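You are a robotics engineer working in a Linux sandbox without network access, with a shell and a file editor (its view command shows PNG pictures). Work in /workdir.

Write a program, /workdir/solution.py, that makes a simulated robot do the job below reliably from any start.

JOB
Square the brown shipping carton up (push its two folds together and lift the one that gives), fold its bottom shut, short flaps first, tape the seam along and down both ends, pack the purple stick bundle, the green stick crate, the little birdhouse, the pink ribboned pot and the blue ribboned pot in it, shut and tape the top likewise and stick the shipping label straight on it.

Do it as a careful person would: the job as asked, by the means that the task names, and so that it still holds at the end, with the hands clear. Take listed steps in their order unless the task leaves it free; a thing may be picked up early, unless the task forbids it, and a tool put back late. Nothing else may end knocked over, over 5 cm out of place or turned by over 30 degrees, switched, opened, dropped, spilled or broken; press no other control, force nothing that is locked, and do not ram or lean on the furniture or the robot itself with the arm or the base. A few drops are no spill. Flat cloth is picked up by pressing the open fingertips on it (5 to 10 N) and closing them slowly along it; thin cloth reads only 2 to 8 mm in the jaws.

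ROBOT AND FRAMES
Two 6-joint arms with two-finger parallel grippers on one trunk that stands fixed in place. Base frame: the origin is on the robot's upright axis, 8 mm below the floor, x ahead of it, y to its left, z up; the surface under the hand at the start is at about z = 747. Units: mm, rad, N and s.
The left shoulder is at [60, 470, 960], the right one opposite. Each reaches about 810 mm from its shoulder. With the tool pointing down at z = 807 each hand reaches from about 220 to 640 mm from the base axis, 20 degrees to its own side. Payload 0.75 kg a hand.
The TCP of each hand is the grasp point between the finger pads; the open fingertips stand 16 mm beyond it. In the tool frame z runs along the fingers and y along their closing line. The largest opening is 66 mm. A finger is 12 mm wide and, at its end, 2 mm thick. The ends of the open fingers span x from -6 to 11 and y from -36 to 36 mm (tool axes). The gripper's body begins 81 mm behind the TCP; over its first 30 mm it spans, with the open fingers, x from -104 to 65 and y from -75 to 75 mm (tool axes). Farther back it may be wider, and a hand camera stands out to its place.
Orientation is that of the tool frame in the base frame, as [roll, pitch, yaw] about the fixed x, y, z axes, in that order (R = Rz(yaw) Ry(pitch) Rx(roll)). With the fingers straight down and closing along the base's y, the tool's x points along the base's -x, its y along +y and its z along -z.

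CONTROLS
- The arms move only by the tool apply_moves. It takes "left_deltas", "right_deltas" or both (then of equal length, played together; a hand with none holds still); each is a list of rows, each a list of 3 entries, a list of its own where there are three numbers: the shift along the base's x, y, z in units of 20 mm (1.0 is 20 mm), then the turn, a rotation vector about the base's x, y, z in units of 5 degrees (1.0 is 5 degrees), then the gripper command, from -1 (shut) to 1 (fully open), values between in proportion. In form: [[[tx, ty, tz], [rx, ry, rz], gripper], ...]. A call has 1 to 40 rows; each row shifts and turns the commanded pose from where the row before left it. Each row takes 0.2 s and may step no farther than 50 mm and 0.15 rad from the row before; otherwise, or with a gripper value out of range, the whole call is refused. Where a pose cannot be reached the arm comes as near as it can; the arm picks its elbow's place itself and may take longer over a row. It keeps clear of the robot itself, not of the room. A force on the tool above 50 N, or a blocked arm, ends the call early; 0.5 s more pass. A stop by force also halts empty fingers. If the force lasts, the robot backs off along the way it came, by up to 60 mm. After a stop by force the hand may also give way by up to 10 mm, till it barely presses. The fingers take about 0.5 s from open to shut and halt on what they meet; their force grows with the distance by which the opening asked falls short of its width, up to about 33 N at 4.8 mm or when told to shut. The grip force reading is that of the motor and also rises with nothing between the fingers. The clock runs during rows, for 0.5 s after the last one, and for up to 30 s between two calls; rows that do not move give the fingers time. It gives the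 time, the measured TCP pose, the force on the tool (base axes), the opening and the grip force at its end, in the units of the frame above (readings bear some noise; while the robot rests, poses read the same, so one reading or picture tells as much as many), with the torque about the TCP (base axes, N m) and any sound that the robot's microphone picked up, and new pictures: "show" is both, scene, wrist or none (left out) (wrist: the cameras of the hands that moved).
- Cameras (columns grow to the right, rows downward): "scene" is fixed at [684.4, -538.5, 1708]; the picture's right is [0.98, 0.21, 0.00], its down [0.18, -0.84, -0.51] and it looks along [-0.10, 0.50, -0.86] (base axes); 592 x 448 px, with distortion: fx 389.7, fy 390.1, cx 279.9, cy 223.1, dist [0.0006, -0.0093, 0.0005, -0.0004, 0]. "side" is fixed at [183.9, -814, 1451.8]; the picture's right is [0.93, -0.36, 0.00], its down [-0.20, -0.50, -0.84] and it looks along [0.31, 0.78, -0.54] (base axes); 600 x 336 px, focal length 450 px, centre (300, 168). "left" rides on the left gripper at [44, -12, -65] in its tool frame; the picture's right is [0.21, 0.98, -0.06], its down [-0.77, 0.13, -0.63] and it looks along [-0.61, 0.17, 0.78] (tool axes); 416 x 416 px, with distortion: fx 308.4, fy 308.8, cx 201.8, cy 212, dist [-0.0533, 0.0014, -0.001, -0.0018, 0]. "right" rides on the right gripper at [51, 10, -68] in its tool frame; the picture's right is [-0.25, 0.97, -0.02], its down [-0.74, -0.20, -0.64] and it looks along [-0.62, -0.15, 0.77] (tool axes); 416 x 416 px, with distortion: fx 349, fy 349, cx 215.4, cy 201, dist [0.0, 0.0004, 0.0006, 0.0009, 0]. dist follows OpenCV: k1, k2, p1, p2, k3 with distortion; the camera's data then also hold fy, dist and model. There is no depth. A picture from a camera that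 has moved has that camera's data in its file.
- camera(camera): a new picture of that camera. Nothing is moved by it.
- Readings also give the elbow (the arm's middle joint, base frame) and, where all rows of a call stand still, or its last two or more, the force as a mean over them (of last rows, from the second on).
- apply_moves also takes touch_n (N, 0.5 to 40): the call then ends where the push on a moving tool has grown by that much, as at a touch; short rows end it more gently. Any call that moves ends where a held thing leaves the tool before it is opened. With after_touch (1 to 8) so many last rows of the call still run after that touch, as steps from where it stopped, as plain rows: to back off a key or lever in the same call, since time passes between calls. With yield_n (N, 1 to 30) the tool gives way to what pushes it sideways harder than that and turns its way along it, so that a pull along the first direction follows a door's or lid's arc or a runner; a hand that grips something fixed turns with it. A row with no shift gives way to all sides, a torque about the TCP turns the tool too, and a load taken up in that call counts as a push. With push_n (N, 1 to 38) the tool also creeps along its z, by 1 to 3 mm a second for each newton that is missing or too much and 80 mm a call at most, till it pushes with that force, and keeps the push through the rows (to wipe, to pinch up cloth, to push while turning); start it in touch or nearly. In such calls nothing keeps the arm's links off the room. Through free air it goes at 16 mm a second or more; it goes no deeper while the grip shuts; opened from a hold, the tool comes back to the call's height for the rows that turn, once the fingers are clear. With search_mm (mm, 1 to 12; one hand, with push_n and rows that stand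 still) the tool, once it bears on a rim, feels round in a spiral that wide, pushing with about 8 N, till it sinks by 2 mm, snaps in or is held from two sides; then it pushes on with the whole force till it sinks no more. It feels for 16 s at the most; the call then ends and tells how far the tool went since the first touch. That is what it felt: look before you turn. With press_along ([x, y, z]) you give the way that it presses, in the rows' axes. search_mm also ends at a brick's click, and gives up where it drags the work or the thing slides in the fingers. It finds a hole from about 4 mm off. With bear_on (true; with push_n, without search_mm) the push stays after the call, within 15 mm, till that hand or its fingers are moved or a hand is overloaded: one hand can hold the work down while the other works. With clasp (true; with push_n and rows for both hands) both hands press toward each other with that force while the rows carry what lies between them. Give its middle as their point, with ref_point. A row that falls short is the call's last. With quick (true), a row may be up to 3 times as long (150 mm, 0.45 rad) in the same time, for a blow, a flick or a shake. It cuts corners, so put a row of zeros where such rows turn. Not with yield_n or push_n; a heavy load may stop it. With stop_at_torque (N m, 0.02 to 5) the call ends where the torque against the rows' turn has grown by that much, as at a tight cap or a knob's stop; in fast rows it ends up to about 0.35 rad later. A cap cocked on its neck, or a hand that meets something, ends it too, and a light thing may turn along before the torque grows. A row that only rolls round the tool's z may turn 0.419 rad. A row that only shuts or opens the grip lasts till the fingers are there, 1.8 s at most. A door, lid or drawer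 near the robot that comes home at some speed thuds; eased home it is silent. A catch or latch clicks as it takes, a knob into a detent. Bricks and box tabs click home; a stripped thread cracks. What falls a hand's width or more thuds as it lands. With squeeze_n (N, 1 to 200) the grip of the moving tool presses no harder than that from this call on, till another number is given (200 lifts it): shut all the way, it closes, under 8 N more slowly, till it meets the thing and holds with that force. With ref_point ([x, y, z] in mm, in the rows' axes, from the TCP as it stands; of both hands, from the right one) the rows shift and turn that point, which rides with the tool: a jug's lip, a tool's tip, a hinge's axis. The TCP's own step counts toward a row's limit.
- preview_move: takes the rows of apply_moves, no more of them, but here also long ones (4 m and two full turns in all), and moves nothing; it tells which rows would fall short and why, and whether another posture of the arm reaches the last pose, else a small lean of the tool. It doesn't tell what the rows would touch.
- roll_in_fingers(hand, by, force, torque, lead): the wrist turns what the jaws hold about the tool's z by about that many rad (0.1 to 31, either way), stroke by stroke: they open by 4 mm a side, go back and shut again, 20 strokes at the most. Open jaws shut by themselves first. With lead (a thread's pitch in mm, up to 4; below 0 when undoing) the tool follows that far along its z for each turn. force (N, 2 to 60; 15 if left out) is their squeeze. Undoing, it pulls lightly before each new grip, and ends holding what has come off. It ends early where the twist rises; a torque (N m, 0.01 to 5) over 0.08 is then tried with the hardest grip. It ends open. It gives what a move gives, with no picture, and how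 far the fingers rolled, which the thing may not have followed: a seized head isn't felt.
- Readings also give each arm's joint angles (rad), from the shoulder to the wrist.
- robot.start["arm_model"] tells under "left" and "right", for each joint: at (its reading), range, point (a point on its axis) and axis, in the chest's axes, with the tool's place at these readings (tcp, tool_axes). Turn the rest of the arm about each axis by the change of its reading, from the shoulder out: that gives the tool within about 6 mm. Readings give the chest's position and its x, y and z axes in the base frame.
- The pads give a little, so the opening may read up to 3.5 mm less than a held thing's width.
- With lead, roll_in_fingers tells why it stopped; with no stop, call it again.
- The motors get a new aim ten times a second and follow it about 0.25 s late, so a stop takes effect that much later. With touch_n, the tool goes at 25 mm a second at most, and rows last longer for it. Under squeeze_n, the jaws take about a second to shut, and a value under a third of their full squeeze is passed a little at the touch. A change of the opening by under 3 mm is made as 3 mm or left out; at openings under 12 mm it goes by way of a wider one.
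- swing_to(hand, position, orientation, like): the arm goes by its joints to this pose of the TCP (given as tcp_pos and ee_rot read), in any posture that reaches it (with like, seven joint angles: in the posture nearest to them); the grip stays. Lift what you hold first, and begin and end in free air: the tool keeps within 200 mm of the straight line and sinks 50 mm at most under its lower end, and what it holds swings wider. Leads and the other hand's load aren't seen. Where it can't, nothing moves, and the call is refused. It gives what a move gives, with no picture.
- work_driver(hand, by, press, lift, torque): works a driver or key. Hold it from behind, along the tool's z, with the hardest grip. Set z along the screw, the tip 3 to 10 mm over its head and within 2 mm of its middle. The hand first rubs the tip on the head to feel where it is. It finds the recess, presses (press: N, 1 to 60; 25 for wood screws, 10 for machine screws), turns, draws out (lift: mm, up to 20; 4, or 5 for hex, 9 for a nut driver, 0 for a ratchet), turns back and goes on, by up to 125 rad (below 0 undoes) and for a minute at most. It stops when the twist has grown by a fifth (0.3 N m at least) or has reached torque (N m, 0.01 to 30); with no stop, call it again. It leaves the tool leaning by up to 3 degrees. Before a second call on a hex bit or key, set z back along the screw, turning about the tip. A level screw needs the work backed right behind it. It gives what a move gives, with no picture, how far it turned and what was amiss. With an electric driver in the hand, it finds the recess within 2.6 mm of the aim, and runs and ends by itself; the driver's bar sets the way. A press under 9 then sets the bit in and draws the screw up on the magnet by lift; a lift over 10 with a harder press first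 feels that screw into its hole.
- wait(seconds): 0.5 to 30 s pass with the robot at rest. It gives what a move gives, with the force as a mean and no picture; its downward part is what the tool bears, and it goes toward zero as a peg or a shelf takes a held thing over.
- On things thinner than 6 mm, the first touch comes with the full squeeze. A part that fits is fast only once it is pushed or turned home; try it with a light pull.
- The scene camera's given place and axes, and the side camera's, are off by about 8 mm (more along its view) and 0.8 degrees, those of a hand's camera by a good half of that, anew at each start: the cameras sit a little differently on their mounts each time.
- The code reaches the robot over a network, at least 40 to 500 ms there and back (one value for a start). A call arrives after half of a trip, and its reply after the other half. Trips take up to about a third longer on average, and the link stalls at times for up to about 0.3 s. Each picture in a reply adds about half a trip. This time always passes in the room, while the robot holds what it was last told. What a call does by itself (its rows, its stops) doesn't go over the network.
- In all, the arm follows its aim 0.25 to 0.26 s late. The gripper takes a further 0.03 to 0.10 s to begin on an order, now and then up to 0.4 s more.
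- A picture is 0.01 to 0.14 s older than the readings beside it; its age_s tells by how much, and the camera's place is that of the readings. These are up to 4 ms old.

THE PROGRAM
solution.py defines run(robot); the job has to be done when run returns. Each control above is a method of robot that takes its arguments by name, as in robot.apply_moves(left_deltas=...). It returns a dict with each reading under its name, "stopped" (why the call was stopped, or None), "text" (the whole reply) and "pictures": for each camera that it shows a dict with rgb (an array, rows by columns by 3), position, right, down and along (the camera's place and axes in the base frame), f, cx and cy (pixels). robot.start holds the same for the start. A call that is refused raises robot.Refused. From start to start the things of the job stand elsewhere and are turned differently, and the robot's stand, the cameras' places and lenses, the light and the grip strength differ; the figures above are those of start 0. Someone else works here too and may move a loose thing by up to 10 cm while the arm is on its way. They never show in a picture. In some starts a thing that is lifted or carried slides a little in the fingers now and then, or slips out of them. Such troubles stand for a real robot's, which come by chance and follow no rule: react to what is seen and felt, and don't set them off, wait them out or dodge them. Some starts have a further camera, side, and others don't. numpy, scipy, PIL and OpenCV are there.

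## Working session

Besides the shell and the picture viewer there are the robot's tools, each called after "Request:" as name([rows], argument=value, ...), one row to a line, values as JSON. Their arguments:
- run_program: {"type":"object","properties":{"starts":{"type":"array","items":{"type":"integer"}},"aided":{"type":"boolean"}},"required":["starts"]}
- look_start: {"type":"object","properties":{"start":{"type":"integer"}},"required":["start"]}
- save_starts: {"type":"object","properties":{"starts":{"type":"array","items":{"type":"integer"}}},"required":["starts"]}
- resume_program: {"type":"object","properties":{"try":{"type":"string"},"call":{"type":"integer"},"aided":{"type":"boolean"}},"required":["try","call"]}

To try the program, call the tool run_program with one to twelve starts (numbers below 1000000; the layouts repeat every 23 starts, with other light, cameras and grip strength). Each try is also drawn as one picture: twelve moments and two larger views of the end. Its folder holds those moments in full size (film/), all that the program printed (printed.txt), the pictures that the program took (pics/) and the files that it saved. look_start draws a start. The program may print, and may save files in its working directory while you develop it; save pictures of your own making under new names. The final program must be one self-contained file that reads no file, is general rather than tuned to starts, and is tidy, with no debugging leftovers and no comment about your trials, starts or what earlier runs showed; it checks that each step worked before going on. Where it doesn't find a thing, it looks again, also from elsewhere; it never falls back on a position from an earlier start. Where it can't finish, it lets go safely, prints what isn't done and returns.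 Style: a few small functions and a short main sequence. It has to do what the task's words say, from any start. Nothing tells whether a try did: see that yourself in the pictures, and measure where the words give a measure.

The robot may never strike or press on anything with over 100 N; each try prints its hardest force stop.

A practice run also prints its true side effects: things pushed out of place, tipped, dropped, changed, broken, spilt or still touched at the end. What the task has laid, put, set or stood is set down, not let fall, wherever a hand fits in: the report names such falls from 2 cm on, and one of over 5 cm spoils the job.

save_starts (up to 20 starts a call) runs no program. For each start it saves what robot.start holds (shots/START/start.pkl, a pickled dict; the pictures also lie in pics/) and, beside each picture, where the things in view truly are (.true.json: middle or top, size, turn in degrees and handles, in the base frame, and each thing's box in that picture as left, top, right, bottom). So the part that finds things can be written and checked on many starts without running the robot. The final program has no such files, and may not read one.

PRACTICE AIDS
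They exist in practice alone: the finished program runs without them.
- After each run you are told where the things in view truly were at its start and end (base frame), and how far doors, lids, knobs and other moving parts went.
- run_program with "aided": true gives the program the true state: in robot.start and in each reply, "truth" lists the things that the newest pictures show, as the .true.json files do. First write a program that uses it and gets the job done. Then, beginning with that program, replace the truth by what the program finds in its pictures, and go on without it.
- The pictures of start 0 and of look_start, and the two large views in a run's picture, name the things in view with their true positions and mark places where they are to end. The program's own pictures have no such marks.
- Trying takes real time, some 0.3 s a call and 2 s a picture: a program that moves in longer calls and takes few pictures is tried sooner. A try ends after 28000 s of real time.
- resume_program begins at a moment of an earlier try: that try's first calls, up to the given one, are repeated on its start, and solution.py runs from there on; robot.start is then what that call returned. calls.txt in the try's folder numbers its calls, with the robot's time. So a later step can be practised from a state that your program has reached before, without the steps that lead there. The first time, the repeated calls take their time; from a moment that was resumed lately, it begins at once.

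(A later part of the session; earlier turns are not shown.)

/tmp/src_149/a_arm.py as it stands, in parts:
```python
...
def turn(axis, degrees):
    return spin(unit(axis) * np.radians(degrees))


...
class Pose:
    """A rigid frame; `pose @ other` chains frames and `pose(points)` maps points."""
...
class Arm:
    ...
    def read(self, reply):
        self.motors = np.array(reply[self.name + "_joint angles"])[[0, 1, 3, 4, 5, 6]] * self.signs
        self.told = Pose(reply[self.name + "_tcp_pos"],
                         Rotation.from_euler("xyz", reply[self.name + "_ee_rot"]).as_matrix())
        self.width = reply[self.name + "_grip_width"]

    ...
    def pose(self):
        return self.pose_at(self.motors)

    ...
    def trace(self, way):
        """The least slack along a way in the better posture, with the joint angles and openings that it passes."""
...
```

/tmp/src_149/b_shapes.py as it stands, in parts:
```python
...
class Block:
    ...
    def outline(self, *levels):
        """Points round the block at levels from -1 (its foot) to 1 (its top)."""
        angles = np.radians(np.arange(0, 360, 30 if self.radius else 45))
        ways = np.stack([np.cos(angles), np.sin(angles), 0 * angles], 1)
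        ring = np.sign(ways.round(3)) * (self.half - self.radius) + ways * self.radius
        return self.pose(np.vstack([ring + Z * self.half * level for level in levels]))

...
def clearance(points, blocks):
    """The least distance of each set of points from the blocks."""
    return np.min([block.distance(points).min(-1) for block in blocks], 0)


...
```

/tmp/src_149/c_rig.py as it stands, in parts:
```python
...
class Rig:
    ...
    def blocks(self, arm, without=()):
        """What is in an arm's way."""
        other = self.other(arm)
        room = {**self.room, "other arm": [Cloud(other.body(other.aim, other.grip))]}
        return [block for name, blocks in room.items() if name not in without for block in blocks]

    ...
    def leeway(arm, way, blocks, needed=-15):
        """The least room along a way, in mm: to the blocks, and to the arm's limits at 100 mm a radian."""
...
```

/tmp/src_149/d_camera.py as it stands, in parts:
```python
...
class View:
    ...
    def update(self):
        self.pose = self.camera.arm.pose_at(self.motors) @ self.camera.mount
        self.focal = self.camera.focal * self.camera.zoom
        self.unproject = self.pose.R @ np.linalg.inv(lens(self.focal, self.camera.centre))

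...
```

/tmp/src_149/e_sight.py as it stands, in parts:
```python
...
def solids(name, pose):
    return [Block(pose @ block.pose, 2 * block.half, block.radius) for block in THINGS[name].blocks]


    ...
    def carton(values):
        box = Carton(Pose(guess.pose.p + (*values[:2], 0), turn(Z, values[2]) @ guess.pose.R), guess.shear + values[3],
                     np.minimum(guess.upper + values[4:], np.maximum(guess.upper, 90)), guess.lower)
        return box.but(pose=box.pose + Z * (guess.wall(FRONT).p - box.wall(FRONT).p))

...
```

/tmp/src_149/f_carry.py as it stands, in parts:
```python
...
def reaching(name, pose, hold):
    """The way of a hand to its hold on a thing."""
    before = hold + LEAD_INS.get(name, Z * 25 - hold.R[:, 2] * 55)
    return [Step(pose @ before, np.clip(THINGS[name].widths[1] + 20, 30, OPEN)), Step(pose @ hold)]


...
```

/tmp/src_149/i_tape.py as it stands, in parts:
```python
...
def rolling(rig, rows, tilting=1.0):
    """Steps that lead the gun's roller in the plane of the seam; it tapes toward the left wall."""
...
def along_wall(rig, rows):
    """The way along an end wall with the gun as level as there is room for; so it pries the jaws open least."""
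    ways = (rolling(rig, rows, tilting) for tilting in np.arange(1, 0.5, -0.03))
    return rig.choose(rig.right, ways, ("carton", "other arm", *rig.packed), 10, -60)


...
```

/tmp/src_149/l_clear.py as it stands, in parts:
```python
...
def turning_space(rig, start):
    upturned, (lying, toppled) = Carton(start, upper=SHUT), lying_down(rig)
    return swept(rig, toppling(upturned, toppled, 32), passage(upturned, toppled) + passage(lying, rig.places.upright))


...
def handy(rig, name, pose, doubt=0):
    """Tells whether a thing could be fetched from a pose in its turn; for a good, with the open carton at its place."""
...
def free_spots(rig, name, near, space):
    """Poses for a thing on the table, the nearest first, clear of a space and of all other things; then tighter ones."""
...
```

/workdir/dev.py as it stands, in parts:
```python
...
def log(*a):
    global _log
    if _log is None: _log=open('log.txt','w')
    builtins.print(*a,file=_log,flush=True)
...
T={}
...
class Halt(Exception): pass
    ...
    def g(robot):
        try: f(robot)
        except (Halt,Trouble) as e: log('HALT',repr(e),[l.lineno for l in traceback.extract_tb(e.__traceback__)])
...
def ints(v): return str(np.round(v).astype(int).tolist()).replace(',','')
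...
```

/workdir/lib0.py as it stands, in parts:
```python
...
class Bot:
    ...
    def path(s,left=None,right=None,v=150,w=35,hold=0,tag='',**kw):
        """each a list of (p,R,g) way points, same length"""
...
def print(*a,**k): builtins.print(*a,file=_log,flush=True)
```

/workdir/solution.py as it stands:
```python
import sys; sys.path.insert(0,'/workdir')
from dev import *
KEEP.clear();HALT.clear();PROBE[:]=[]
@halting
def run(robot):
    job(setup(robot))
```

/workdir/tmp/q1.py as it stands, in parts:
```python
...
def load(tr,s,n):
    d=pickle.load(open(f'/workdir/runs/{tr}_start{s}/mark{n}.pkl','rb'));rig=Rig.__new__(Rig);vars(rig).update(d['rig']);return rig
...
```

```bash
cd /workdir && ls runs/149_start102/pics | tail -12; ls runs/149_start102/film; grep -n "DOWN_LAST_END =\|^TO_LAST" /tmp/src_141/i_tape.py; cat res.py; sed -n 140,220p dev.py
```

```text
439_right.json
439_right.png
449_right.json
449_right.png
461_left.json
461_left.png
462_right.json
462_right.png
463_right.json
463_right.png
491_scene.json
491_scene.png
00_0s.png
01_45s.png
02_89s.png
03_143s.png
04_205s.png
05_301s.png
06_398s.png
07_564s.png
08_744s.png
09_756s.png
10_887s.png
11_946s.png
12:TO_LAST_END = [(70, 15, 15, 2, -7), (116, 15, 40, 2, -6), (130, 15, 48, 2), (147, 13, 55, 2)]
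13:DOWN_LAST_END = [(147, -3, 78), (136, -4, 78, -7.5), (136, -39, 78, -8.5)]
"""res.py TRY START MARK 'code' : writes a solution.py that resumes"""
import sys
t,s,n,code=sys.argv[1:5]
open('/workdir/solution.py','w').write(f'''import sys; sys.path.insert(0,'/workdir')
from dev import *
import dev
KEEP.clear();PROBE[:]=[]
@halting
def run(robot):
    rig=resume(robot,{t},{n},{s})[0]
'''+''.join('    '+l+'\n' for l in code.split('\n')))
def stepwise():
    """braced moves step by step with forces logged"""
    g=globals();old=g['braced']
    def braced(rig,arm,way,*a,**pace):
        for step in steps_of(way):
            old(rig,arm,step,*a,**pace);probe(rig);log('      err F',*[ints(rig.robot.last[a.name+'_contact_force']) for a in rig.arms])
    g['braced']=braced
def dump(rig,x): pickle.dump(x,open(f'dump{rig.robot.n}.pkl','wb'))

def centred_log(rig,arm,name):
    if fake(rig): return
    e=(arm.pose.p-arm.goal.p)@arm.pose.R
    if name not in GOODS: return log('   lag',e)
    pose,fit,_=fit_thing([View(arm.camera, rig.robot.camera(camera=arm.name)["pictures"][arm.name])],name,[rig.things[name]]);log('   lag',e,'centred %.1f'%arm.pose.inv(pose.p)[1])
SETTLE=[]
def settle_log(rig,off,k):
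    if k==0: SETTLE.clear()
    a=off[0];SETTLE.append(ints(np.degrees(a.motors-a.aim)[:5]*10))
    if k==3 and np.linalg.norm(a.pose.p-a.goal.p)>3: log('   unsettled',rig.robot.n,a.name,ints(a.pose.p-a.goal.p),*SETTLE)
def tape_watch():
    """logs the true carton and roller after each braced step with the gun"""
    g=globals();old=g['braced']
    def braced(rig,arm,way,*a,**pace):
        if arm.held!='tape gun': return old(rig,arm,way,*a,**pace)
        for step in steps_of(way):
            old(rig,arm,step,*a,**pace);rig.robot.camera(camera='scene');B=rig.carton.pose.inv;G=T['gauge']['g'];c=T['carton'];u=T['red tape gun']
            P=(rig.right.pose@GUN_GRIP.inv).inv;cc,h=P(np.array([u['centre'],u['handles'][0]])+G);d=cc-h
            log('     w',rig.robot.n,'roller',ints(B(arm.pose(arm.contact))-Z*LID),'gun',ints(cc),'dip %.0f sw %.0f'%(np.degrees(np.arctan2(d[2],d[0])),np.degrees(np.arctan2(d[1],d[0]))-10.4),
                'W',arm.width,rig.robot.last['right_grip_force'],'true',ints(B((P.inv)(cc+turn(Z,np.degrees(np.arctan2(d[1],d[0]))-10.4)@turn(Y,-np.degrees(np.arctan2(d[2],d[0])))@ROLLER))-Z*LID))
    g['braced']=braced

def gun_views():
    g=globals();old=g['braced'];oh=g['hoist'];D=[]
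    def shot(rig):
        v=snap(rig,rig.right);G=T['gauge']['g'];u=T['red tape gun'];cc,h=(rig.right.pose@GUN_GRIP.inv).inv(np.array([u['centre'],u['handles'][0]])+G);d=cc-h
        D.append((v,cc,np.degrees(np.arctan2(d[2],d[0])),np.degrees(np.arctan2(d[1],d[0]))-10.4,rig.right.width));pickle.dump(D,open('gunviews.pkl','wb'))
    def braced(rig,arm,way,*a,**pace):
        old(rig,arm,way,*a,**pace)
        if arm.held=='tape gun': shot(rig)
    def hoist(rig,arm):
        shot(rig);oh(rig,arm);shot(rig)
    g['braced']=braced;g['hoist']=hoist
def box_watch():
    """true carton after each step of go/braced"""
    g=globals();old=Rig.move
    def move(rig,ways,*a,**k):
        for st in zip(*map(steps_of,ways.values())):
            old(rig,dict(zip(ways,st)),*a,**k);rig.robot.camera(camera='scene');c=T['carton'];yaw=c['yaw']+90
            p=np.array(c['centre'])+T['gauge']['g'];P=rig.carton.pose;yaw=(yaw-P.yaw+90)%180-90
            q=P.inv(p);q=q-np.sign(q[0])*turn(Z,yaw)@X*HALF_WIDTH;n=rig.robot.n
            log('  b',n,ints(q[:2]),'%.0f'%yaw,' '.join(f"{short(k)}={v['now']:.0f}" for k,v in sorted(T.items()) if 'now' in v and 'flap' in k and v['n']==n and ('top' in k)==bool(rig.packed)),'|',*[ints((a.pose.p-a.goal.p)@P.R) for a in rig.arms],rig.left.width)
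    Rig.move=move
def true_gun(rig):
    u=T['red tape gun'];G=rig.right.pose@GUN_GRIP.inv;cc,h=G.inv(np.array([u['centre'],u['handles'][0]])+T['gauge']['g']);d=cc-h
    return G@Pose(cc,turn(Z,np.degrees(np.arctan2(d[1],d[0]))-10.4)@turn(Y,-np.degrees(np.arctan2(d[2],d[0]))))
LEFTS=[]
def left_shot(rig,v=None):
    if fake(rig) or 'gauge' not in T: return
    v=v or snap(rig,rig.left);rig.robot.camera(camera='right');LEFTS.append((v,rig.carton,rig.right.pose@GUN_GRIP.inv,true_gun(rig)));pickle.dump(LEFTS,open('lefts.pkl','wb'))
    log('   true roller',ints(rig.carton.pose.inv(true_gun(rig)(ROLLER))-Z*LID))
```

```bash
cd /workdir && python3 res.py 149 102 249 "old=Rig.play
def play(self,tracks):
    try: old(self,tracks)
    finally:
        if self.right.held=='tape gun': l=self.robot.last;log('   P',self.robot.n,ints(np.degrees(self.right.motors)),np.degrees(self.right.motors-self.right.aim),ints(l['right_contact_force']),np.array(l['right_wrist_torque']),ints(l['left_contact_force']))
Rig.play=play
PROBE[:]=[]
try: job(rig,4,5)
finally:
    log(rig.robot.last['text'])
    for c in ('scene','left','right'): rig.robot.camera(camera=c)"; python3 -c "
import cv2
im=cv2.imread('/workdir/runs/149_start102/pics/491_scene.png');print(im.shape);cv2.imwrite('/workdir/tmp/a.png',cv2.resize(im[:330,:330],None,fx=3,fy=3,interpolation=cv2.INTER_CUBIC))"
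```

```text
(448, 592, 3)
```

View /workdir/tmp/a.png

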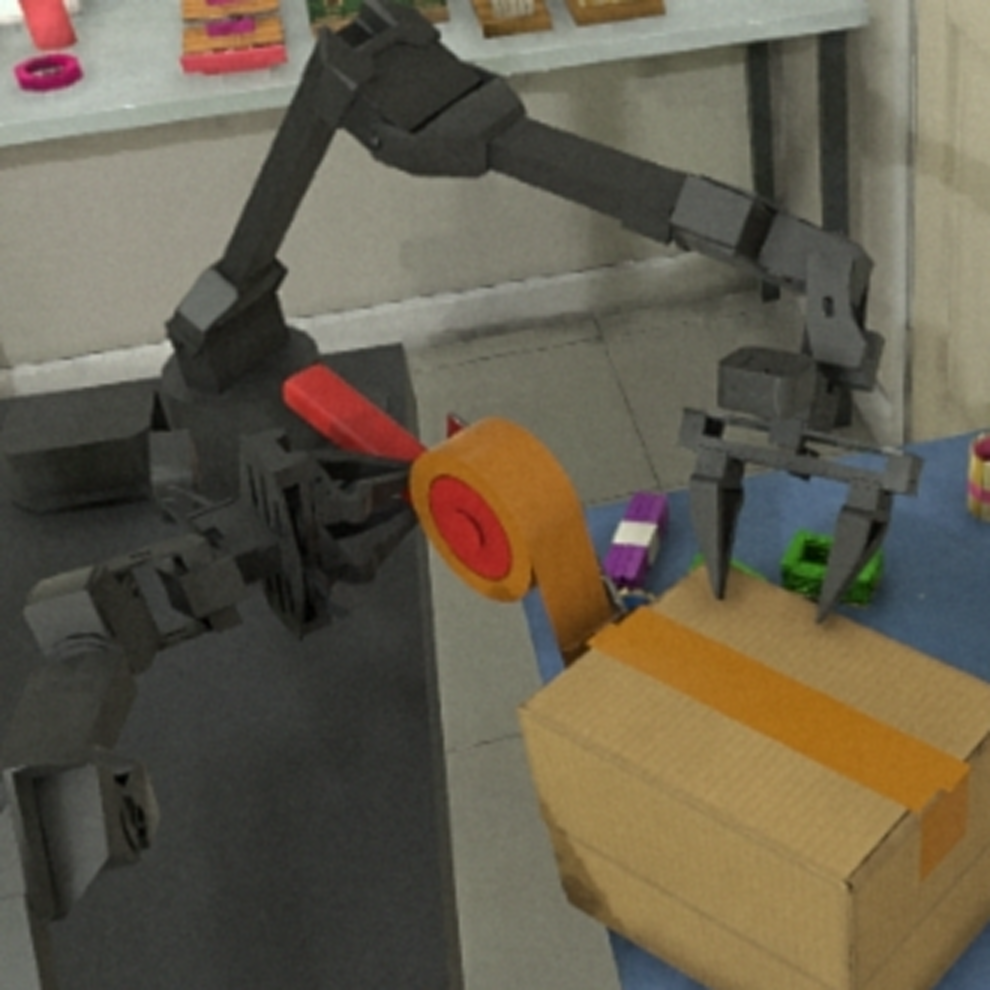

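Request:
resume_program(try="149_start102", call=249, aided=true)

```text
start 102: the program ran to its end; ended at 753 s after 111 calls; force stops 1, the hardest at 50 N; side effects: pc carton back bottom is still touched; pc gun is still touched; picture: runs/150_start102/film.png
truly, at the start (base frame, mm): brown shipping carton middle [439.0, 58.0, 747.0], turned -91.0 degrees; purple stick bundle middle [347.0, 356.0, 757.0], turned 67.0 degrees; brown shipping carton inside top [395.0, 59.0, 833.0], turned -91.0 degrees; green stick crate middle [499.0, 278.0, 761.0], turned -31.0 degrees; little birdhouse middle [406.0, 254.0, 776.0], turned 35.0 degrees; pink ribboned pot middle [663.0, 344.0, 775.0], turned 87.0 degrees; blue ribboned pot middle [325.0, 216.0, 775.0], turned -178.0 degrees; shipping label middle [692.0, -323.0, 820.0], turned -94.0 degrees; brown shipping carton back bottom flap middle [342.0, -110.0, 756.0], turned to 0.0 degrees (shut 90.0, open 0.0); brown shipping carton front bottom flap middle [345.0, 60.0, 747.0], turned to 0.0 degrees (shut 90.0, open 0.0); brown shipping carton left bottom flap middle [350.0, 95.0, 753.0], turned to 0.0 degrees (shut 90.0, open 0.0); brown shipping carton right bottom flap middle [345.0, -145.0, 750.0], turned to -0.0 degrees (shut 90.0, open 0.0); brown shipping carton left wall middle [440.0, 94.0, 753.0], turned to 2.0 degrees (shut 90.0, open 0.0); brown shipping carton back wall middle [436.0, -111.0, 756.0], turned to 178.0 degrees (shut 90.0, open 0.0); brown shipping carton right wall middle [435.0, -147.0, 750.0], turned to 2.0 degrees (shut 90.0, open 0.0); brown shipping carton left top flap middle [530.0, 92.0, 753.0], turned to 0.0 degrees (shut 90.0, open 0.0)
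truly, at the end (base frame, mm): brown shipping carton middle [315.0, -86.0, 881.0], turned -51.0 degrees; purple stick bundle middle [347.0, 356.0, 757.0], turned 67.0 degrees; brown shipping carton inside top [383.0, -31.0, 926.0], turned -51.0 degrees; green stick crate middle [499.0, 278.0, 761.0], turned -31.0 degrees; little birdhouse middle [406.0, 254.0, 776.0], turned 35.0 degrees; pink ribboned pot middle [663.0, 344.0, 775.0], turned 87.0 degrees; blue ribboned pot middle [325.0, 216.0, 775.0], turned -178.0 degrees; shipping label middle [692.0, -323.0, 820.0], turned -94.0 degrees; brown shipping carton back bottom flap middle [420.0, -8.0, 932.0], turned to 90.3 degrees (shut 90.0, open 0.0); red tape gun middle [226.0, 170.0, 974.0], turned -54.0 degrees; brown shipping carton left bottom flap middle [334.0, 27.0, 928.0], turned to 90.0 degrees (shut 90.0, open 0.0); brown shipping carton back wall middle [454.0, 20.0, 881.0], turned to 92.1 degrees (shut 90.0, open 0.0); brown shipping carton front bottom flap middle [349.0, -58.0, 932.0], turned to 90.2 degrees (shut 90.0, open 0.0); brown shipping carton left wall middle [307.0, 61.0, 881.0], turned to 87.9 degrees (shut 90.0, open 0.0); brown shipping carton right bottom flap middle [435.0, -93.0, 928.0], turned to 90.0 degrees (shut 90.0, open 0.0); brown shipping carton back top flap middle [455.0, 20.0, 787.0], turned to -1.5 degrees (shut 90.0, open 0.0)
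truly, parts that move: brown shipping carton back bottom flap turns from 90 (shut) to 0 (open) degrees: 0 at the start, -3.7 to 90.3 on the way, 90.3 at the end; brown shipping carton front bottom flap turns from 90 (shut) to 0 (open) degrees: 0 at the start, 0 to 90.3 on the way, 90.2 at the end; brown shipping carton left bottom flap turns from 90 (shut) to 0 (open) degrees: 0 at the start, -0.7 to 102 on the way, 90 at the end; brown shipping carton right bottom flap turns from 90 (shut) to 0 (open) degrees: -0 at the start, -0.1 to 99.8 on the way, 90 at the end; brown shipping carton left wall turns from 90 (shut) to 0 (open) degrees: 2 at the start, 2 to 89.2 on the way, 87.9 at the end; brown shipping carton back wall turns from 90 (shut) to 0 (open) degrees: 178 at the start, 90.8 to 178 on the way, 92.1 at the end; brown shipping carton right wall turns from 90 (shut) to 0 (open) degrees: 2 at the start, 2 to 89.2 on the way, 87.7 at the end; brown shipping carton left top flap turns from 90 (shut) to 0 (open) degrees: 0 at the start, 0 to 0 on the way, 0 at the end
```

```bash
cd /workdir && grep -v "heard" runs/150_start102/log.txt | tail -60 | cut -c1-200
```

```text
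   P 327 [7 13 112 -43 -46 81] [-0.   0.   0.5  0.3  0.1  0.1] [0 0 -13] [-0.4  0.2 -0.1] [-6 11 25]
   P 328 [7 13 111 -44 -46 80] [-0.   0.  -0.  -0.3 -0.3 -0.1] [0 1 -13] [-0.1  0.2 -0.3] [-7 10 25]
   P 329 [7 13 111 -44 -46 80] [-0.   0.  -0.  -0.3 -0.3 -0.1] [0 2 -13] [-0.2  0.3 -0.2] [-6 10 25]
   true roller [21 -184 29]
   sag -21 0.63
      gun True centre [1 -2 -5] dip -6 swing 1
   P 333 [5 13 108 -59 -45 93] [ 0.1  0.2 -0.   0.4 -0.2 -0.3] [0 0 -14] [ 0.2 -0.2  0.2] [-6 10 26]
   P 334 [7 20 113 -48 -50 78] [ 0.2  0.1  0.2 -0.1  0.2 -0.1] [3 0 3] [-0.4  0.2 -0.1] [-6 11 25]
   P 335 [10 18 116 -43 -49 74] [ 0.   0.3 -0.1  0.1  0.2 -0.5] [16 2 -13] [ 0.1 -0.3  0.2] [-6 11 25]
   P 336 [12 17 118 -41 -49 73] [ 0.4  0.2  0.2 -0.3 -0.   0.2] [18 -2 -11] [-0.7 -0.2 -0.1] [-9 15 27]
   P 337 [12 17 118 -42 -49 77] [ 0.8 -0.2  0.5 -0.3  0.  -0.7] [-10 -5 -3] [-0.7 -0.2 -0.2] [-9 16 27]
   roller [-1 -129 -36] 1.2
   P 338 [11 13 115 -49 -45 87] [ 0.7  0.3  0.1 -1.  -0.4  0. ] [3 -3 -14] [-0.3 -0.5  0.2] [-12 21 24]
   roller [-1 -128 8] 1.3
   P 339 [12 10 114 -50 -41 89] [ 0.7  0.1  0.3 -0.7 -0.1  1.1] [2 -1 -14] [ 0.1 -0.2  0.2] [-6 12 27]
   P 340 [16 5 114 -50 -34 84] [ 0.1  0.2  0.2  0.1 -0.  -0.3] [8 1 -10] [ 0.2 -0.1  0.2] [-5 11 23]
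   P 341 [20 3 116 -45 -31 78] [ 0.   0.2  0.2 -0.6  0.2  0.5] [17 4 -6] [ 0.  -0.2  0.3] [-4 12 22]
   P 342 [20 5 118 -39 -34 73] [ 0.3 -0.1  0.3  0.  -0.2  0.8] [2 2 7] [-0.   0.4 -0.1] [-4 11 22]
   P 343 [21 3 118 -39 -31 66] [ 0.2  0.   0.7  0.4  0.1 -0.1] [-1 -1 -8] [0.9 0.3 0.1] [-3 10 22]
   P 344 [47 -3 116 32 -18 -22] [ 0.2 -0.5  0.8 -0.3  0.8  1.2] [-2 -5 -4] [0.1 0.3 0.2] [-5 8 26]
   roller [-5 -37 14] 0.6
   P 345 [58 1 112 57 -25 -44] [ 0.2  0.1  0.4 -0.2 -0.1  1.3] [-4 -12 3] [0.3 0.2 0.2] [-6 8 25]
   roller [0 27 15] 0.6
   P 346 [58 1 112 58 -25 -44] [ 0.5  0.2  0.1  0.2 -0.1  0.9] [-4 -12 3] [0.3 0.3 0.2] [0 1 -8]
   P 347 [58 1 112 58 -25 -44] [ 0.5  0.2  0.1  0.3 -0.1  0.9] [-4 -10 2] [0.3 0.2 0.2] [-19 14 -6]
   P 349 [58 1 112 58 -25 -44] [ 0.5  0.2  0.1  0.3 -0.1  0.9] [-3 -11 2] [0.3 0.2 0.2] [20 -15 3]
   P 350 [58 1 112 58 -25 -44] [ 0.6  0.3  0.1  0.3 -0.1  1. ] [-5 -9 4] [0.4 0.3 0.1] [11 -8 26]
   P 351 [58 1 112 58 -25 -44] [ 0.6  0.3  0.1  0.3 -0.1  1. ] [-4 -8 4] [0.3 0.3 0.1] [10 -8 27]
   P 352 [73 9 101 79 -38 -78] [ 0.5 -0.1  0.4 -0.3 -0.1  0.7] [-1 -13 3] [-0.  -0.1  0.3] [6 -2 26]
   P 353 [86 26 80 87 -53 -112] [ 0.6  0.   0.2 -0.1 -0.2  0.6] [0 -18 0] [-0.3 -0.3  0.3] [6 -3 26]
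   P 354 [89 32 73 89 -56 -121] [0.6 0.1 0.2 0.2 0.1 1.4] [1 -20 -5] [0.2 0.2 0.4] [6 -2 27]
   P 355 [92 39 64 90 -59 -129] [ 0.7  0.   0.3  0.  -0.1  1.8] [2 -24 -6] [0.2 0.1 0.4] [5 -2 27]
   roller [-2 156 7] 0.0
   P 356 [94 54 54 86 -64 -148] [ 0.2  0.5 -0.3  0.1 -0.3  0.7] [2 -26 -2] [0.1 0.5 0.3] [-2 4 25]
!! STOP call 357 stopped in row 2 (right hand): the force on the tool passed its limit at 50 N (the readings are from after the
   P 357 [94 54 54 86 -64 -148] [ 0.9  2.7 -4.8  1.5 -0.6 -2. ] [1 -21 -2] [ 0.2 -0.1 -0.1] [-2 2 1]
clock: 752.4
left_tcp_pos: [398.9, 41.6, 935.8]
left_ee_rot: [3.103, 0.583, 0.876]
left_contact_force: [-1.5, 1.5, 1.2]
left_wrist_torque: [0.0, -0.16, 0.07]
left_grip_width: 66.0
left_grip_force: 0.1
left_joint angles: [0.7, 0.667, 0.0, 1.094, 0.595, 1.372, -1.674]
left_elbow: [238.0, 321.1, 1159.1]
right_tcp_pos: [206.0, 180.1, 959.6]
right_ee_rot: [-1.668, 0.234, -1.096]
right_contact_force: [1.4, -21.0, -1.9]
right_wrist_torque: [0.17, -0.05, -0.13]
right_grip_width: 23.0
right_grip_force: 21.2
right_joint angles: [1.623, 0.939, 0.0, 1.009, 1.494, -1.124, -2.534]
right_elbow: [46.1, -192.9, 1089.0]
left joints allow a turn about the tool's z of: [1.396, -4.712]
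right joints allow a turn about the tool's z of: [5.585, -0.524]
chest position: [-0.2, -0.1, 959.8]
chest axes: [[1.0, 0.0, 0.0], [0.0, 1.0, 0.0], [0.0, 0.0, 1.0]]
stops so far: 1, the hardest at 50 N
stopped in row 2 (right hand): the force on the tool passed its limit at 50 N (the readings are from after the stop); the commanded pose is now the measured one
HALT Halt() [16, 15, 121, 56, 9, 120, 56, 111, 80, 72, 32, 55, 10, 27, 31]
```

```bash
cd /workdir && grep -n "rig.places = " -A1 /tmp/src_141/e_sight.py; for t in 141 149; do for d in runs/${t}_start*; do echo -n "$d "; grep -B0 "box \[.*\[9[0-9] 90 [89][0-9] 90\]\|box \[.*\[8[0-9] 90 [89][0-9] 90\]" $d/log.txt | sed 's/ shear.*//; s/ box / /' | tr '\n' ';'; echo; done; done | cut -c1-260
cat > tmp/q2.py <<'E'
import sys; sys.path.insert(0,'/workdir')
from dev import *
import dev,os
for tr in sys.argv[1:]:
  for d in sorted(glob.glob(f'/workdir/runs/{tr}_start*')):
    L=open(d+'/log.txt').read();out=[]
    for k in ('4 shutting','7 shutting'):
        m=re.search(r'== mark (\d+) '+k,L)
        if not m: continue
        dd=pickle.load(open(f'{d}/mark{m[1]}.pkl','rb'));rig=Rig.__new__(Rig);vars(rig).update(dd['rig']);r=rig.right
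        r.held='tape gun';r.hold=GUN_GRIP;r.cargo=np.vstack([b.outline(-1,1) for b in solids('tape gun',GUN_GRIP.inv)]);r.grip=0;r.width=22;rig.room.pop('tape gun')
        rows=r.trace([along_wall(rig, UP_FIRST_END), rolling(rig, ONTO_LID + TO_LAST_END), along_wall(rig, DOWN_LAST_END)])[1]
        w=along_wall(rig, DOWN_LAST_END);G=[rig.carton.pose.inv@s.to@GUN_GRIP.inv for s in w]
        out.append(f"{ints(rig.carton.pose.p)} {rig.carton.pose.yaw:.0f} elbow {np.degrees(min(q[2] for q,_ in rows)):.0f} tilts {[round(np.degrees(np.arctan2(-g.R[1,0],-g.R[2,0]))) for g in G]}")
    print(os.path.basename(d),*out,sep=' | ')
E
python3 tmp/q2.py 141 149
```

```text
289:    rig.places = Places(level(380, -28, height + FLAP_END, 33), Pose((400, -13, height + HALF_WIDTH + CARD / 2), turn(Y, -90)),
290-                        level(378, -48, height + LID, 44))
runs/141_start81 330 [388 -32 872] moved [9 1] 8;--;410 [390 -33 872] moved [2 -1] 1;--;877 [393 -46 788] moved [13 6] 2;--;954 [395 -47 788] moved [1 -1] 0;--;977 [395 -47 788] moved [0 0] 0;--;1054 [393 -48 788] moved [-1 0] 1;
runs/141_start82 311 [404 -34 887] moved [21 -4] 14;--;396 [407 -35 887] moved [3 -1] 1;
runs/141_start85 367 [422 -38 877] moved [41 -9] 20;--;441 [423 -39 877] moved [1 -1] -0;--;911 [406 -53 794] moved [26 -2] 15;--;977 [406 -54 794] moved [0 -1] -0;--;1050 [405 -53 794] moved [-1 0] 0;--;1120 [404 -53 794] moved [0 0] 0;--;1207 [405 -53 794] m
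runs/141_start86 414 [396 -32 870] moved [15 0] 11;--;496 [398 -32 870] moved [2 -1] -0;--;1002 [385 -47 787] moved [8 2] 5;--;1082 [385 -47 787] moved [0 0] -0;
runs/141_start87 355 [419 -33 878] moved [35 -4] 19;--;438 [421 -31 878] moved [2 1] -1;--;458 [421 -32 878] moved [0 0] -0;--;480 [421 -31 878] moved [0 0] -0;--;509 [420 -31 878] moved [-1 0] -0;
runs/141_start88 368 [399 -37 876] moved [19 -6] 14;--;451 [401 -36 876] moved [2 2] 0;--;941 [389 -49 792] moved [7 1] 2;--;1029 [389 -48 792] moved [0 1] 0;
runs/141_start89 350 [389 -32 885] moved [10 -2] 11;--;432 [389 -30 885] moved [1 3] -0;--;924 [385 -45 802] moved [6 2] 4;--;1004 [386 -44 802] moved [1 1] 0;--;1102 [384 62 802] moved [-2 -4] -5;
runs/141_start90 417 [404 -37 879] moved [23 -6] 14;--;501 [404 -36 879] moved [1 1] -0;--;1009 [397 -52 795] moved [13 -3] 5;--;1082 [396 -52 795] moved [-1 0] 0;
runs/141_start91 349 [391 -32 879] moved [9 -3] 8;--;436 [391 -30 879] moved [0 2] -0;--;925 [392 -51 796] moved [11 -1] 6;--;1010 [394 -51 796] moved [2 0] 0;
runs/141_start92 302 [391 -33 886] moved [10 -3] 9;--;391 [393 -31 886] moved [2 2] -0;--;864 [393 -46 802] moved [12 2] 8;--;952 [394 -45 802] moved [2 1] 1;
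runs/141_start94 333 [396 -39 875] moved [13 -10] 11;--;423 [398 -36 875] moved [2 3] -0;--;880 [394 -51 792] moved [13 -2] 9;--;957 [396 -47 792] moved [2 4] 1;--;1057 [397 -46 792] moved [1 2] 0;--;1083 [395 65 792] moved [-3 0] -1;
runs/141_start96 432 [382 -33 875] moved [9 1] 6;--;520 [383 -32 875] moved [2 0] -0;--;984 [390 -46 791] moved [10 3] 6;--;1064 [391 -47 791] moved [1 0] -0;
runs/149_start100 454 [393 -34 879] moved [12 -3] 9;--;548 [396 -33 879] moved [3 1] -0;--;1062 [394 -47 796] moved [14 0] 8;--;1155 [395 -46 796] moved [1 1] -0;--;1189 [394 -46 796] moved [-1 0] 0;--;1285 [395 -46 796] moved [1 0] -0;--;1320 [394 -46 796] mo
runs/149_start101 449 [386 -31 874] moved [4 0] 4;
runs/149_start102 298 [386 -33 881] moved [7 1] 5;--;393 [388 -36 881] moved [1 -3] 1;
runs/149_start103 343 [386 -31 872] moved [6 0] 5;--;423 [387 -32 872] moved [0 -1] 0;--;871 [389 -45 788] moved [8 6] 5;--;963 [390 -47 788] moved [1 -2] -0;--;1073 [388 59 788] moved [-2 -5] -3;
runs/149_start107 360 [385 -36 878] moved [8 -4] 6;--;458 [389 -33 878] moved [3 3] 0;--;567 [390 -31 878] moved [1 2] 0;--;679 [391 -32 878] moved [1 -1] 1;
runs/149_start108 380 [389 -38 878] moved [10 -9] 6;--;465 [392 -40 878] moved [3 -2] 0;--;983 [389 -52 794] moved [4 -1] 1;--;1070 [391 -51 794] moved [2 1] 2;--;1098 [390 -50 794] moved [0 0] 0;--;1195 [388 -46 794] moved [-2 4] 1;
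runs/149_start82 325 [388 -29 883] moved [8 2] 6;--;422 [388 -27 883] moved [0 1] 0;--;520 [390 -26 883] moved [2 1] 1;--;1051 [385 -43 799] moved [6 4] 3;--;1131 [386 -44 799] moved [1 -1] 0;
runs/149_start93 347 [388 -33 886] moved [12 -2] 7;--;432 [391 -38 886] moved [3 -5] 0;--;915 [391 -49 802] moved [7 3] 7;--;1004 [391 -51 802] moved [0 -2] -0;
runs/149_start95 
runs/149_start97 396 [389 -37 868] moved [11 -4] 7;--;482 [391 -35 868] moved [2 2] 1;--;1006 [392 -47 784] moved [12 4] 6;--;1028 [393 -46 784] moved [1 0] 0;--;1120 [393 -48 784] moved [0 -1] -0;
runs/149_start98 493 [386 -32 872] moved [5 1] 4;--;581 [386 -35 872] moved [0 -2] -0;--;1182 [388 -46 788] moved [8 3] 3;--;1266 [390 -49 788] moved [2 -3] -0;
runs/149_start99 340 [400 -37 871] moved [17 -7] 10;--;425 [403 -36 871] moved [3 1] -1;--;868 [392 -50 787] moved [11 0] 6;--;958 [396 -49 787] moved [4 1] 2;
141_start81 | [390 -33 872] 41 elbow 67 tilts [78, 78, 78] | [393 -48 788] 48 elbow 91 tilts [67, 67, 55]
141_start82 | [407 -35 887] 48 elbow 83 tilts [78, 78, 78]
141_start85 | [423 -39 877] 52 elbow 78 tilts [78, 78, 78]
141_start86 | [398 -32 870] 43 elbow 72 tilts [78, 78, 78] | [385 -47 787] 48 elbow 91 tilts [67, 67, 55]
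141_start87 | [421 -31 878] 51 elbow 80 tilts [78, 78, 78]
141_start88 | [401 -36 876] 46 elbow 82 tilts [78, 78, 78] | [389 -48 792] 46 elbow 87 tilts [70, 70, 57]
141_start89 | [389 -30 885] 43 elbow 70 tilts [78, 78, 78] | [386 -44 802] 50 elbow 90 tilts [73, 73, 59]
141_start90 | [404 -36 879] 47 elbow 82 tilts [78, 78, 78] | [396 -52 795] 49 elbow 93 tilts [70, 70, 57]
141_start91 | [391 -30 879] 40 elbow 63 tilts [78, 78, 78] | [394 -51 796] 50 elbow 95 tilts [70, 70, 57]
141_start92 | [393 -31 886] 40 elbow 64 tilts [78, 78, 78] | [394 -45 802] 54 elbow 86 tilts [73, 73, 59]
141_start94 | [398 -36 875] 44 elbow 77 tilts [78, 78, 78] | [396 -47 792] 53 elbow 95 tilts [70, 70, 57]
141_start96 | [383 -32 875] 39 elbow 62 tilts [78, 78, 78] | [391 -47 791] 50 elbow 93 tilts [70, 70, 57]
149_start100 | [396 -33 879] 44 elbow 75 tilts [78, 78, 78]
149_start101
149_start102
149_start103 | [387 -32 872] 40 elbow 65 tilts [78, 78, 78] | [390 -47 788] 48 elbow 90 tilts [67, 67, 55]
149_start107
149_start108 | [392 -40 878] 41 elbow 70 tilts [78, 78, 78] | [388 -46 794] 51 elbow 95 tilts [70, 70, 57]
149_start82 | [390 -26 883] 42 elbow 67 tilts [78, 78, 78] | [386 -44 799] 48 elbow 87 tilts [73, 73, 59]
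149_start93 | [391 -38 886] 40 elbow 65 tilts [78, 78, 78] | [391 -51 802] 53 elbow 88 tilts [73, 73, 59]
149_start95
149_start97 | [391 -35 868] 42 elbow 70 tilts [78, 78, 78] | [393 -48 784] 49 elbow 93 tilts [67, 67, 55]
149_start98 | [386 -35 872] 40 elbow 65 tilts [78, 78, 78] | [390 -49 788] 47 elbow 89 tilts [67, 67, 55]
149_start99 | [403 -36 871] 45 elbow 79 tilts [78, 78, 78] | [396 -49 787] 51 elbow 96 tilts [67, 67, 55]
```

```bash
cd /workdir && sed -n 44,75p runs/149_start107/log.txt | cut -c1-200; cat > tmp/lib.py <<'E'
import sys; sys.path.insert(0,'/workdir')
from dev import *
import dev,os
def load(tr,s,n):
    d=pickle.load(open(f'/workdir/runs/{tr}_start{s}/mark{n}.pkl','rb'));rig=Rig.__new__(Rig);vars(rig).update(d['rig']);T.update(d['T']);return rig
E
cat > tmp/q3.py <<'E'
from lib import *
rig=load(149,107,421);r=rig.right
print(r.held,r.hold.R,r.hold.p,r.grip,r.width,rig.gun_home.p,rig.gun_home.yaw,rig.things['tape gun'].p,rig.things['tape gun'].yaw)
sp=turning_space(rig,rig.carton.pose)
t=time.time()
for k,spot in enumerate(free_spots(rig,'tape gun',rig.gun_home,sp)):
    B=rig.blocks(r,('tape gun','other arm'))
    print(spot.p,round(spot.yaw),[round(rig.leeway(r,reaching('tape gun',spot,h),B),1) for h in (r.hold,GUN_GRIP)],{k:round(float(rig.leeway(r,reaching('tape gun',spot,r.hold),b))) for k,b in rig.room.items() if rig.leeway(r,reaching('tape gun',spot,r.hold),b)<3})
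    if k>12: break
print(time.time()-t)
E
cd tmp && python3 q3.py
```

```text
!! STOP call 336 stopped in row 2 (left hand): the held thing left the tool; the commanded pose is now the measured one
360 box [385 -36 878] moved [8 -4] 6 shear 0 [90 90 89 90] 0.98 2
     true bbf=90 lbf=90 fbf=90 rbf=90 lsr=7 btf=-4 ftf=3 bw=92 walls off [2 -2 0] [-1 0 0] [-2 2 0] [0 1 0]
365 saw tape gun [502 -261 771] -8 0.92 err [-2 1]
   lag [ 1.6 -1.3 -1.9]
371 grip tape gun right 21.8
   unsettled 380 right [1 0 -3] [1 2 2 -5 2] [0 -3 0 -5 0] [0 0 -1 4 -1] [0 2 -1 -4 3]
   true roller [-1 -186 28]
   sag 4 0.86
      gun True centre [-1 1 -3] dip 2 swing -1
  ~ 388 heard: rip
   roller [0 -134 -42] 0.0
  ~ 390 heard: rip
   roller [1 -133 -5] 0.0
  ~ 395 heard: rip
  ~ 396 heard: rip, rip, rip
   roller [0 -43 14] 0.0
  ~ 397 heard: rip, rip
   roller [1 22 14] 0.0
  ~ 405 heard: rip, rip, rip
  ~ 406 heard: rip, rip
   roller [-1 153 7] 0.0
  ~ 410 heard: rip
   roller [-1 139 -13] 0.0
  ~ 411 heard: rip
   roller [0 139 -45] 0.0
  ~ 414 heard: snap
      gun True centre [-1 5 -4] dip 2 swing -2
TROUBLE the tape gun finds no room on the table ['seal9', 'tape_seam123', 'put_back70']
== mark 421 trouble
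436 saw tape gun [503 -262 771] -8 0.92 err [-1 0]
458 box [389 -33 878] moved [3 3] 0 shear 0 [87 90 86 90] 0.97 4
tape gun [[ 1.  0. -0.]
 [ 0. -1.  0.]
 [-0.  0. -1.]] [-31. -17.  10.] 0 21.8 [ 453.2 -235.7  770.9] 2.378140940500538 [ 501.7 -261.1  770.9] -7.865893359259741
38.44209957122803
```

```bash
cd /workdir && sed -n 60,175p src/g_square.py; cat > tmp/q4.py <<'E'
from lib import *
def plan(rig,sp,extra=(),out='/workdir/tmp/a.png'):
    im=np.full((1000,1000,3),255,np.uint8);P=lambda p:np.int32(np.stack([300-np.asarray(p)[...,1],900-np.asarray(p)[...,0]],-1))
    for p in sp: cv2.circle(im,tuple(P(p).tolist()),2,(0,int(min(255,(p[2]-rig.table.pose.p[2])*3)),255),-1)
    for k,bs in [*rig.room.items(),*extra]:
        for b in bs:
            if hasattr(b,'outline'): cv2.polylines(im,[cv2.convexHull(P(b.outline(-1,1)))],True,(0,0,0) if k!='x' else (255,0,0),1)
    cv2.imwrite(out,im[100:800])
if __name__=='__main__':
    rig=load(149,107,421);r=rig.right
    sp=turning_space(rig,rig.carton.pose)
    print(clearance(sp,solids('tape gun',rig.things['tape gun'])),clearance(turning_space(rig,rig.places.upturned),solids('tape gun',rig.things['tape gun'])),handy(rig,'tape gun',rig.things['tape gun']))
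    plan(rig,sp,[('x',solids('tape gun',rig.things['tape gun'])),('x',solids('tape gun',rig.gun_home))])
    for sk in (-4,0,4): print({k:round(float(rig.leeway(r,reaching('tape gun',rig.things['tape gun'],GUN_GRIP@Pose(R=turn(Z,sk))),b)),1) for k,b in rig.room.items()})
E
cd tmp && python3 q4.py
```

```text
        if 6 < span - np.linalg.norm(np.diff(nails(), axis=0)) < 24:
            return True
    rig.both(beside_folds(flat, 4, 0, lifts), speed=50)
    for lift in (5, 100):
        rig.both(beside_folds(flat, 0, 12, (lift, lift)))
    return False


def opened(flat):
    """The tube that a flat carton springs back to once it has been squared."""
    return Carton(flat @ Pose((0, -112, 81), turn(Y, -90)), 24)


def square_up(rig):
    if rig.carton:
        return
    for height in (7.2, 8, 6.4, 7.2, 9, 5.5):
        slide_flat(rig, rig.flat_place)
        approach(rig, "flat carton", lambda pose: dict(zip(rig.arms, squaring(pose))))
        flat = rig.things["flat carton"]
        if break_open(rig, flat, height):
            break
        see(rig, "flat carton", [snap(rig, arm) for arm in rig.arms])
    else:
        raise Trouble("neither fold of the carton gives")
    rig.both(squeezing(flat, SQUARING), speed=60, rate=25)
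    for gap, lifts in ((12, (10, 10)), (30, (110, 60))):
        rig.both(squeezing(flat, SQUARING[-1:], gap, lifts))
    del rig.room["flat carton"], rig.things["flat carton"]
    rig.bound_for = opened(flat)
    see_carton(rig, opened(flat), rig.arms, (1, 0, 0, 0, 0))
    park(rig, rig.right)


def carried(box, end):
    """Poses of the carton from one rest to another, clear of the table in between."""
    def lowest(pose):
        return box.but(pose=pose).bulk()[0].outline(-1, 1)[:, 2].min()

    poses = [box.pose.toward(end, part) for part in np.linspace(0, 1, 7)]
    return [pose + Z * (lowest(end) + 22 - lowest(pose)) for pose in poses] + [end + -Z * 2]


def upending(box, place, slant, along, roll):
    """The way of a hand that takes the lying carton by its uppermost flap, stands it at a place and leaves."""
    grip = box.pose.inv @ box.flap(BACK, -8) @ placed(TIP, vec(0, along, 52), turn(X, slant) @ axes(-Z, y=X * roll))
    before, after = (pose @ grip @ Pose(-Z * 60) for pose in (box.pose, place))
    return [[Step(before, 50), box.pose @ grip, SHUTTING], [pose @ grip for pose in carried(box, place)],
            [None, 50, 50, 50, after]]


def carry_carton(rig, arm, way, end):
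    expect(arm.width > 1, "the fingers missed the carton's flap")
    arm.held, rig.bound_for = "carton", end
    rig.go(arm, way, speed=70, rate=25)
    arm.held, rig.carton, rig.room["carton"] = None, end, end.bulk()


def place_for(rig, box):
    return rig.places.upright if box.lower.any() else rig.places.upturned


def stand_up(rig, leaving=()):
    """Stands the lying carton at its place; the right hand, if it holds it, leaves by this way."""
    left, right = rig.arms
    box = rig.carton
    if box.pose.R[2, 2] > 0.5:
        return
    place = place_for(rig, box)
    styles = product((-15, -30, 0, -45), (60, 30), ROLLS)
    take, carry, leave = way = rig.choose(left, (upending(box, place, *style) for style in styles), ["carton"], 10)
    reach_carton(rig, {left: way})
    rig.go(left, take, speed=60);log(rig.robot.n,'flap',left.width)
    rig.go(right, leaving, speed=50)
    park(rig, right)
    carry_carton(rig, left, carry, box.but(pose=place, shear=box.shear / 2))
    rig.go(left, leave, speed=70)
    see_carton(rig, rig.carton, rig.arms, (box.shear != 0, 1, 1, 1, 1))


def toppling(box, place, pitch):
    """The way of a hand that takes the upturned carton by the end of a flap it stands on, lays it down and leaves."""
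    grip = placed(TIP, vec(-HALF_WIDTH, -91, 24 - FLAP_END), turn(X, -pitch) @ axes(Y, y=-X))
    return [[Step(box.pose @ (grip + vec(0, -55, 110)), 30), box.pose @ (grip + -Y * 50)],
            [Step(box.pose @ grip, None, box.pose.R @ Y * 3), SHUTTING, box.pose @ grip],
            [pose @ grip for pose in carried(box, place)],
            [Step(place @ (grip + -X * 6), 16), None, None, place @ (grip + vec(-6, -65, 15))]]


def lying_down(rig):
    """The carton on its side, open toward the robot, and its pose there as seen from its other end."""
    return Carton(rig.places.lying, lower=SHUT), rig.places.lying @ Pose(R=turn(Y, 180))


def lay_down(rig):
    """Lays the upturned carton on its side with the right hand; returns the way by which that hand can leave it."""
    left, right = rig.arms
    box, (lying, toppled) = rig.carton, lying_down(rig)
    bear, lift = rig.choose(left, (pressing(box.pose((-60, 30, LID)), 30, 22, box.pose.yaw + 90, *style)
                                   for style in product((30, 15), ROLLS)), ["carton", "other arm"])
    near, take, lay, leave = rig.choose(right, (toppling(box, toppled, pitch) for pitch in (32, 38, 26)),
                                        ["carton", "table", "other arm"], 10)
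    reach_carton(rig, {right: [near, take, lay, leave], left: [bear, lift]})
    rig.go(left, bear, speed=60)
    rig.go(right, near)
    rig.settle(right)
    braced(rig, right, take, speed=35);log(rig.robot.n,'topple',right.width)
    rig.go(left, lift)
    park(rig, left)
    carry_carton(rig, right, lay, lying)
    return leave


def turn_over(rig):
    stand_up(rig, () if rig.carton.lower.any() else lay_down(rig))
-15.931804851733617 -9.199040952642202 True
{'table': 1.0, 'stand': 30.0, 'board': 30.0, 'label': 9.2, 'purple stick bundle': 30.0, 'green stick crate': 30.0, 'little birdhouse': 30.0, 'pink ribboned pot': 30.0, 'blue ribboned pot': 30.0, 'carton': 30.0}
{'table': 1.0, 'stand': 30.0, 'board': 30.0, 'label': 15.7, 'purple stick bundle': 30.0, 'green stick crate': 30.0, 'little birdhouse': 30.0, 'pink ribboned pot': 30.0, 'blue ribboned pot': 30.0, 'carton': 30.0}
{'table': 1.0, 'stand': 30.0, 'board': 30.0, 'label': 25.5, 'purple stick bundle': 30.0, 'green stick crate': 30.0, 'little birdhouse': 30.0, 'pink ribboned pot': 30.0, 'blue ribboned pot': 30.0, 'carton': 30.0}
```

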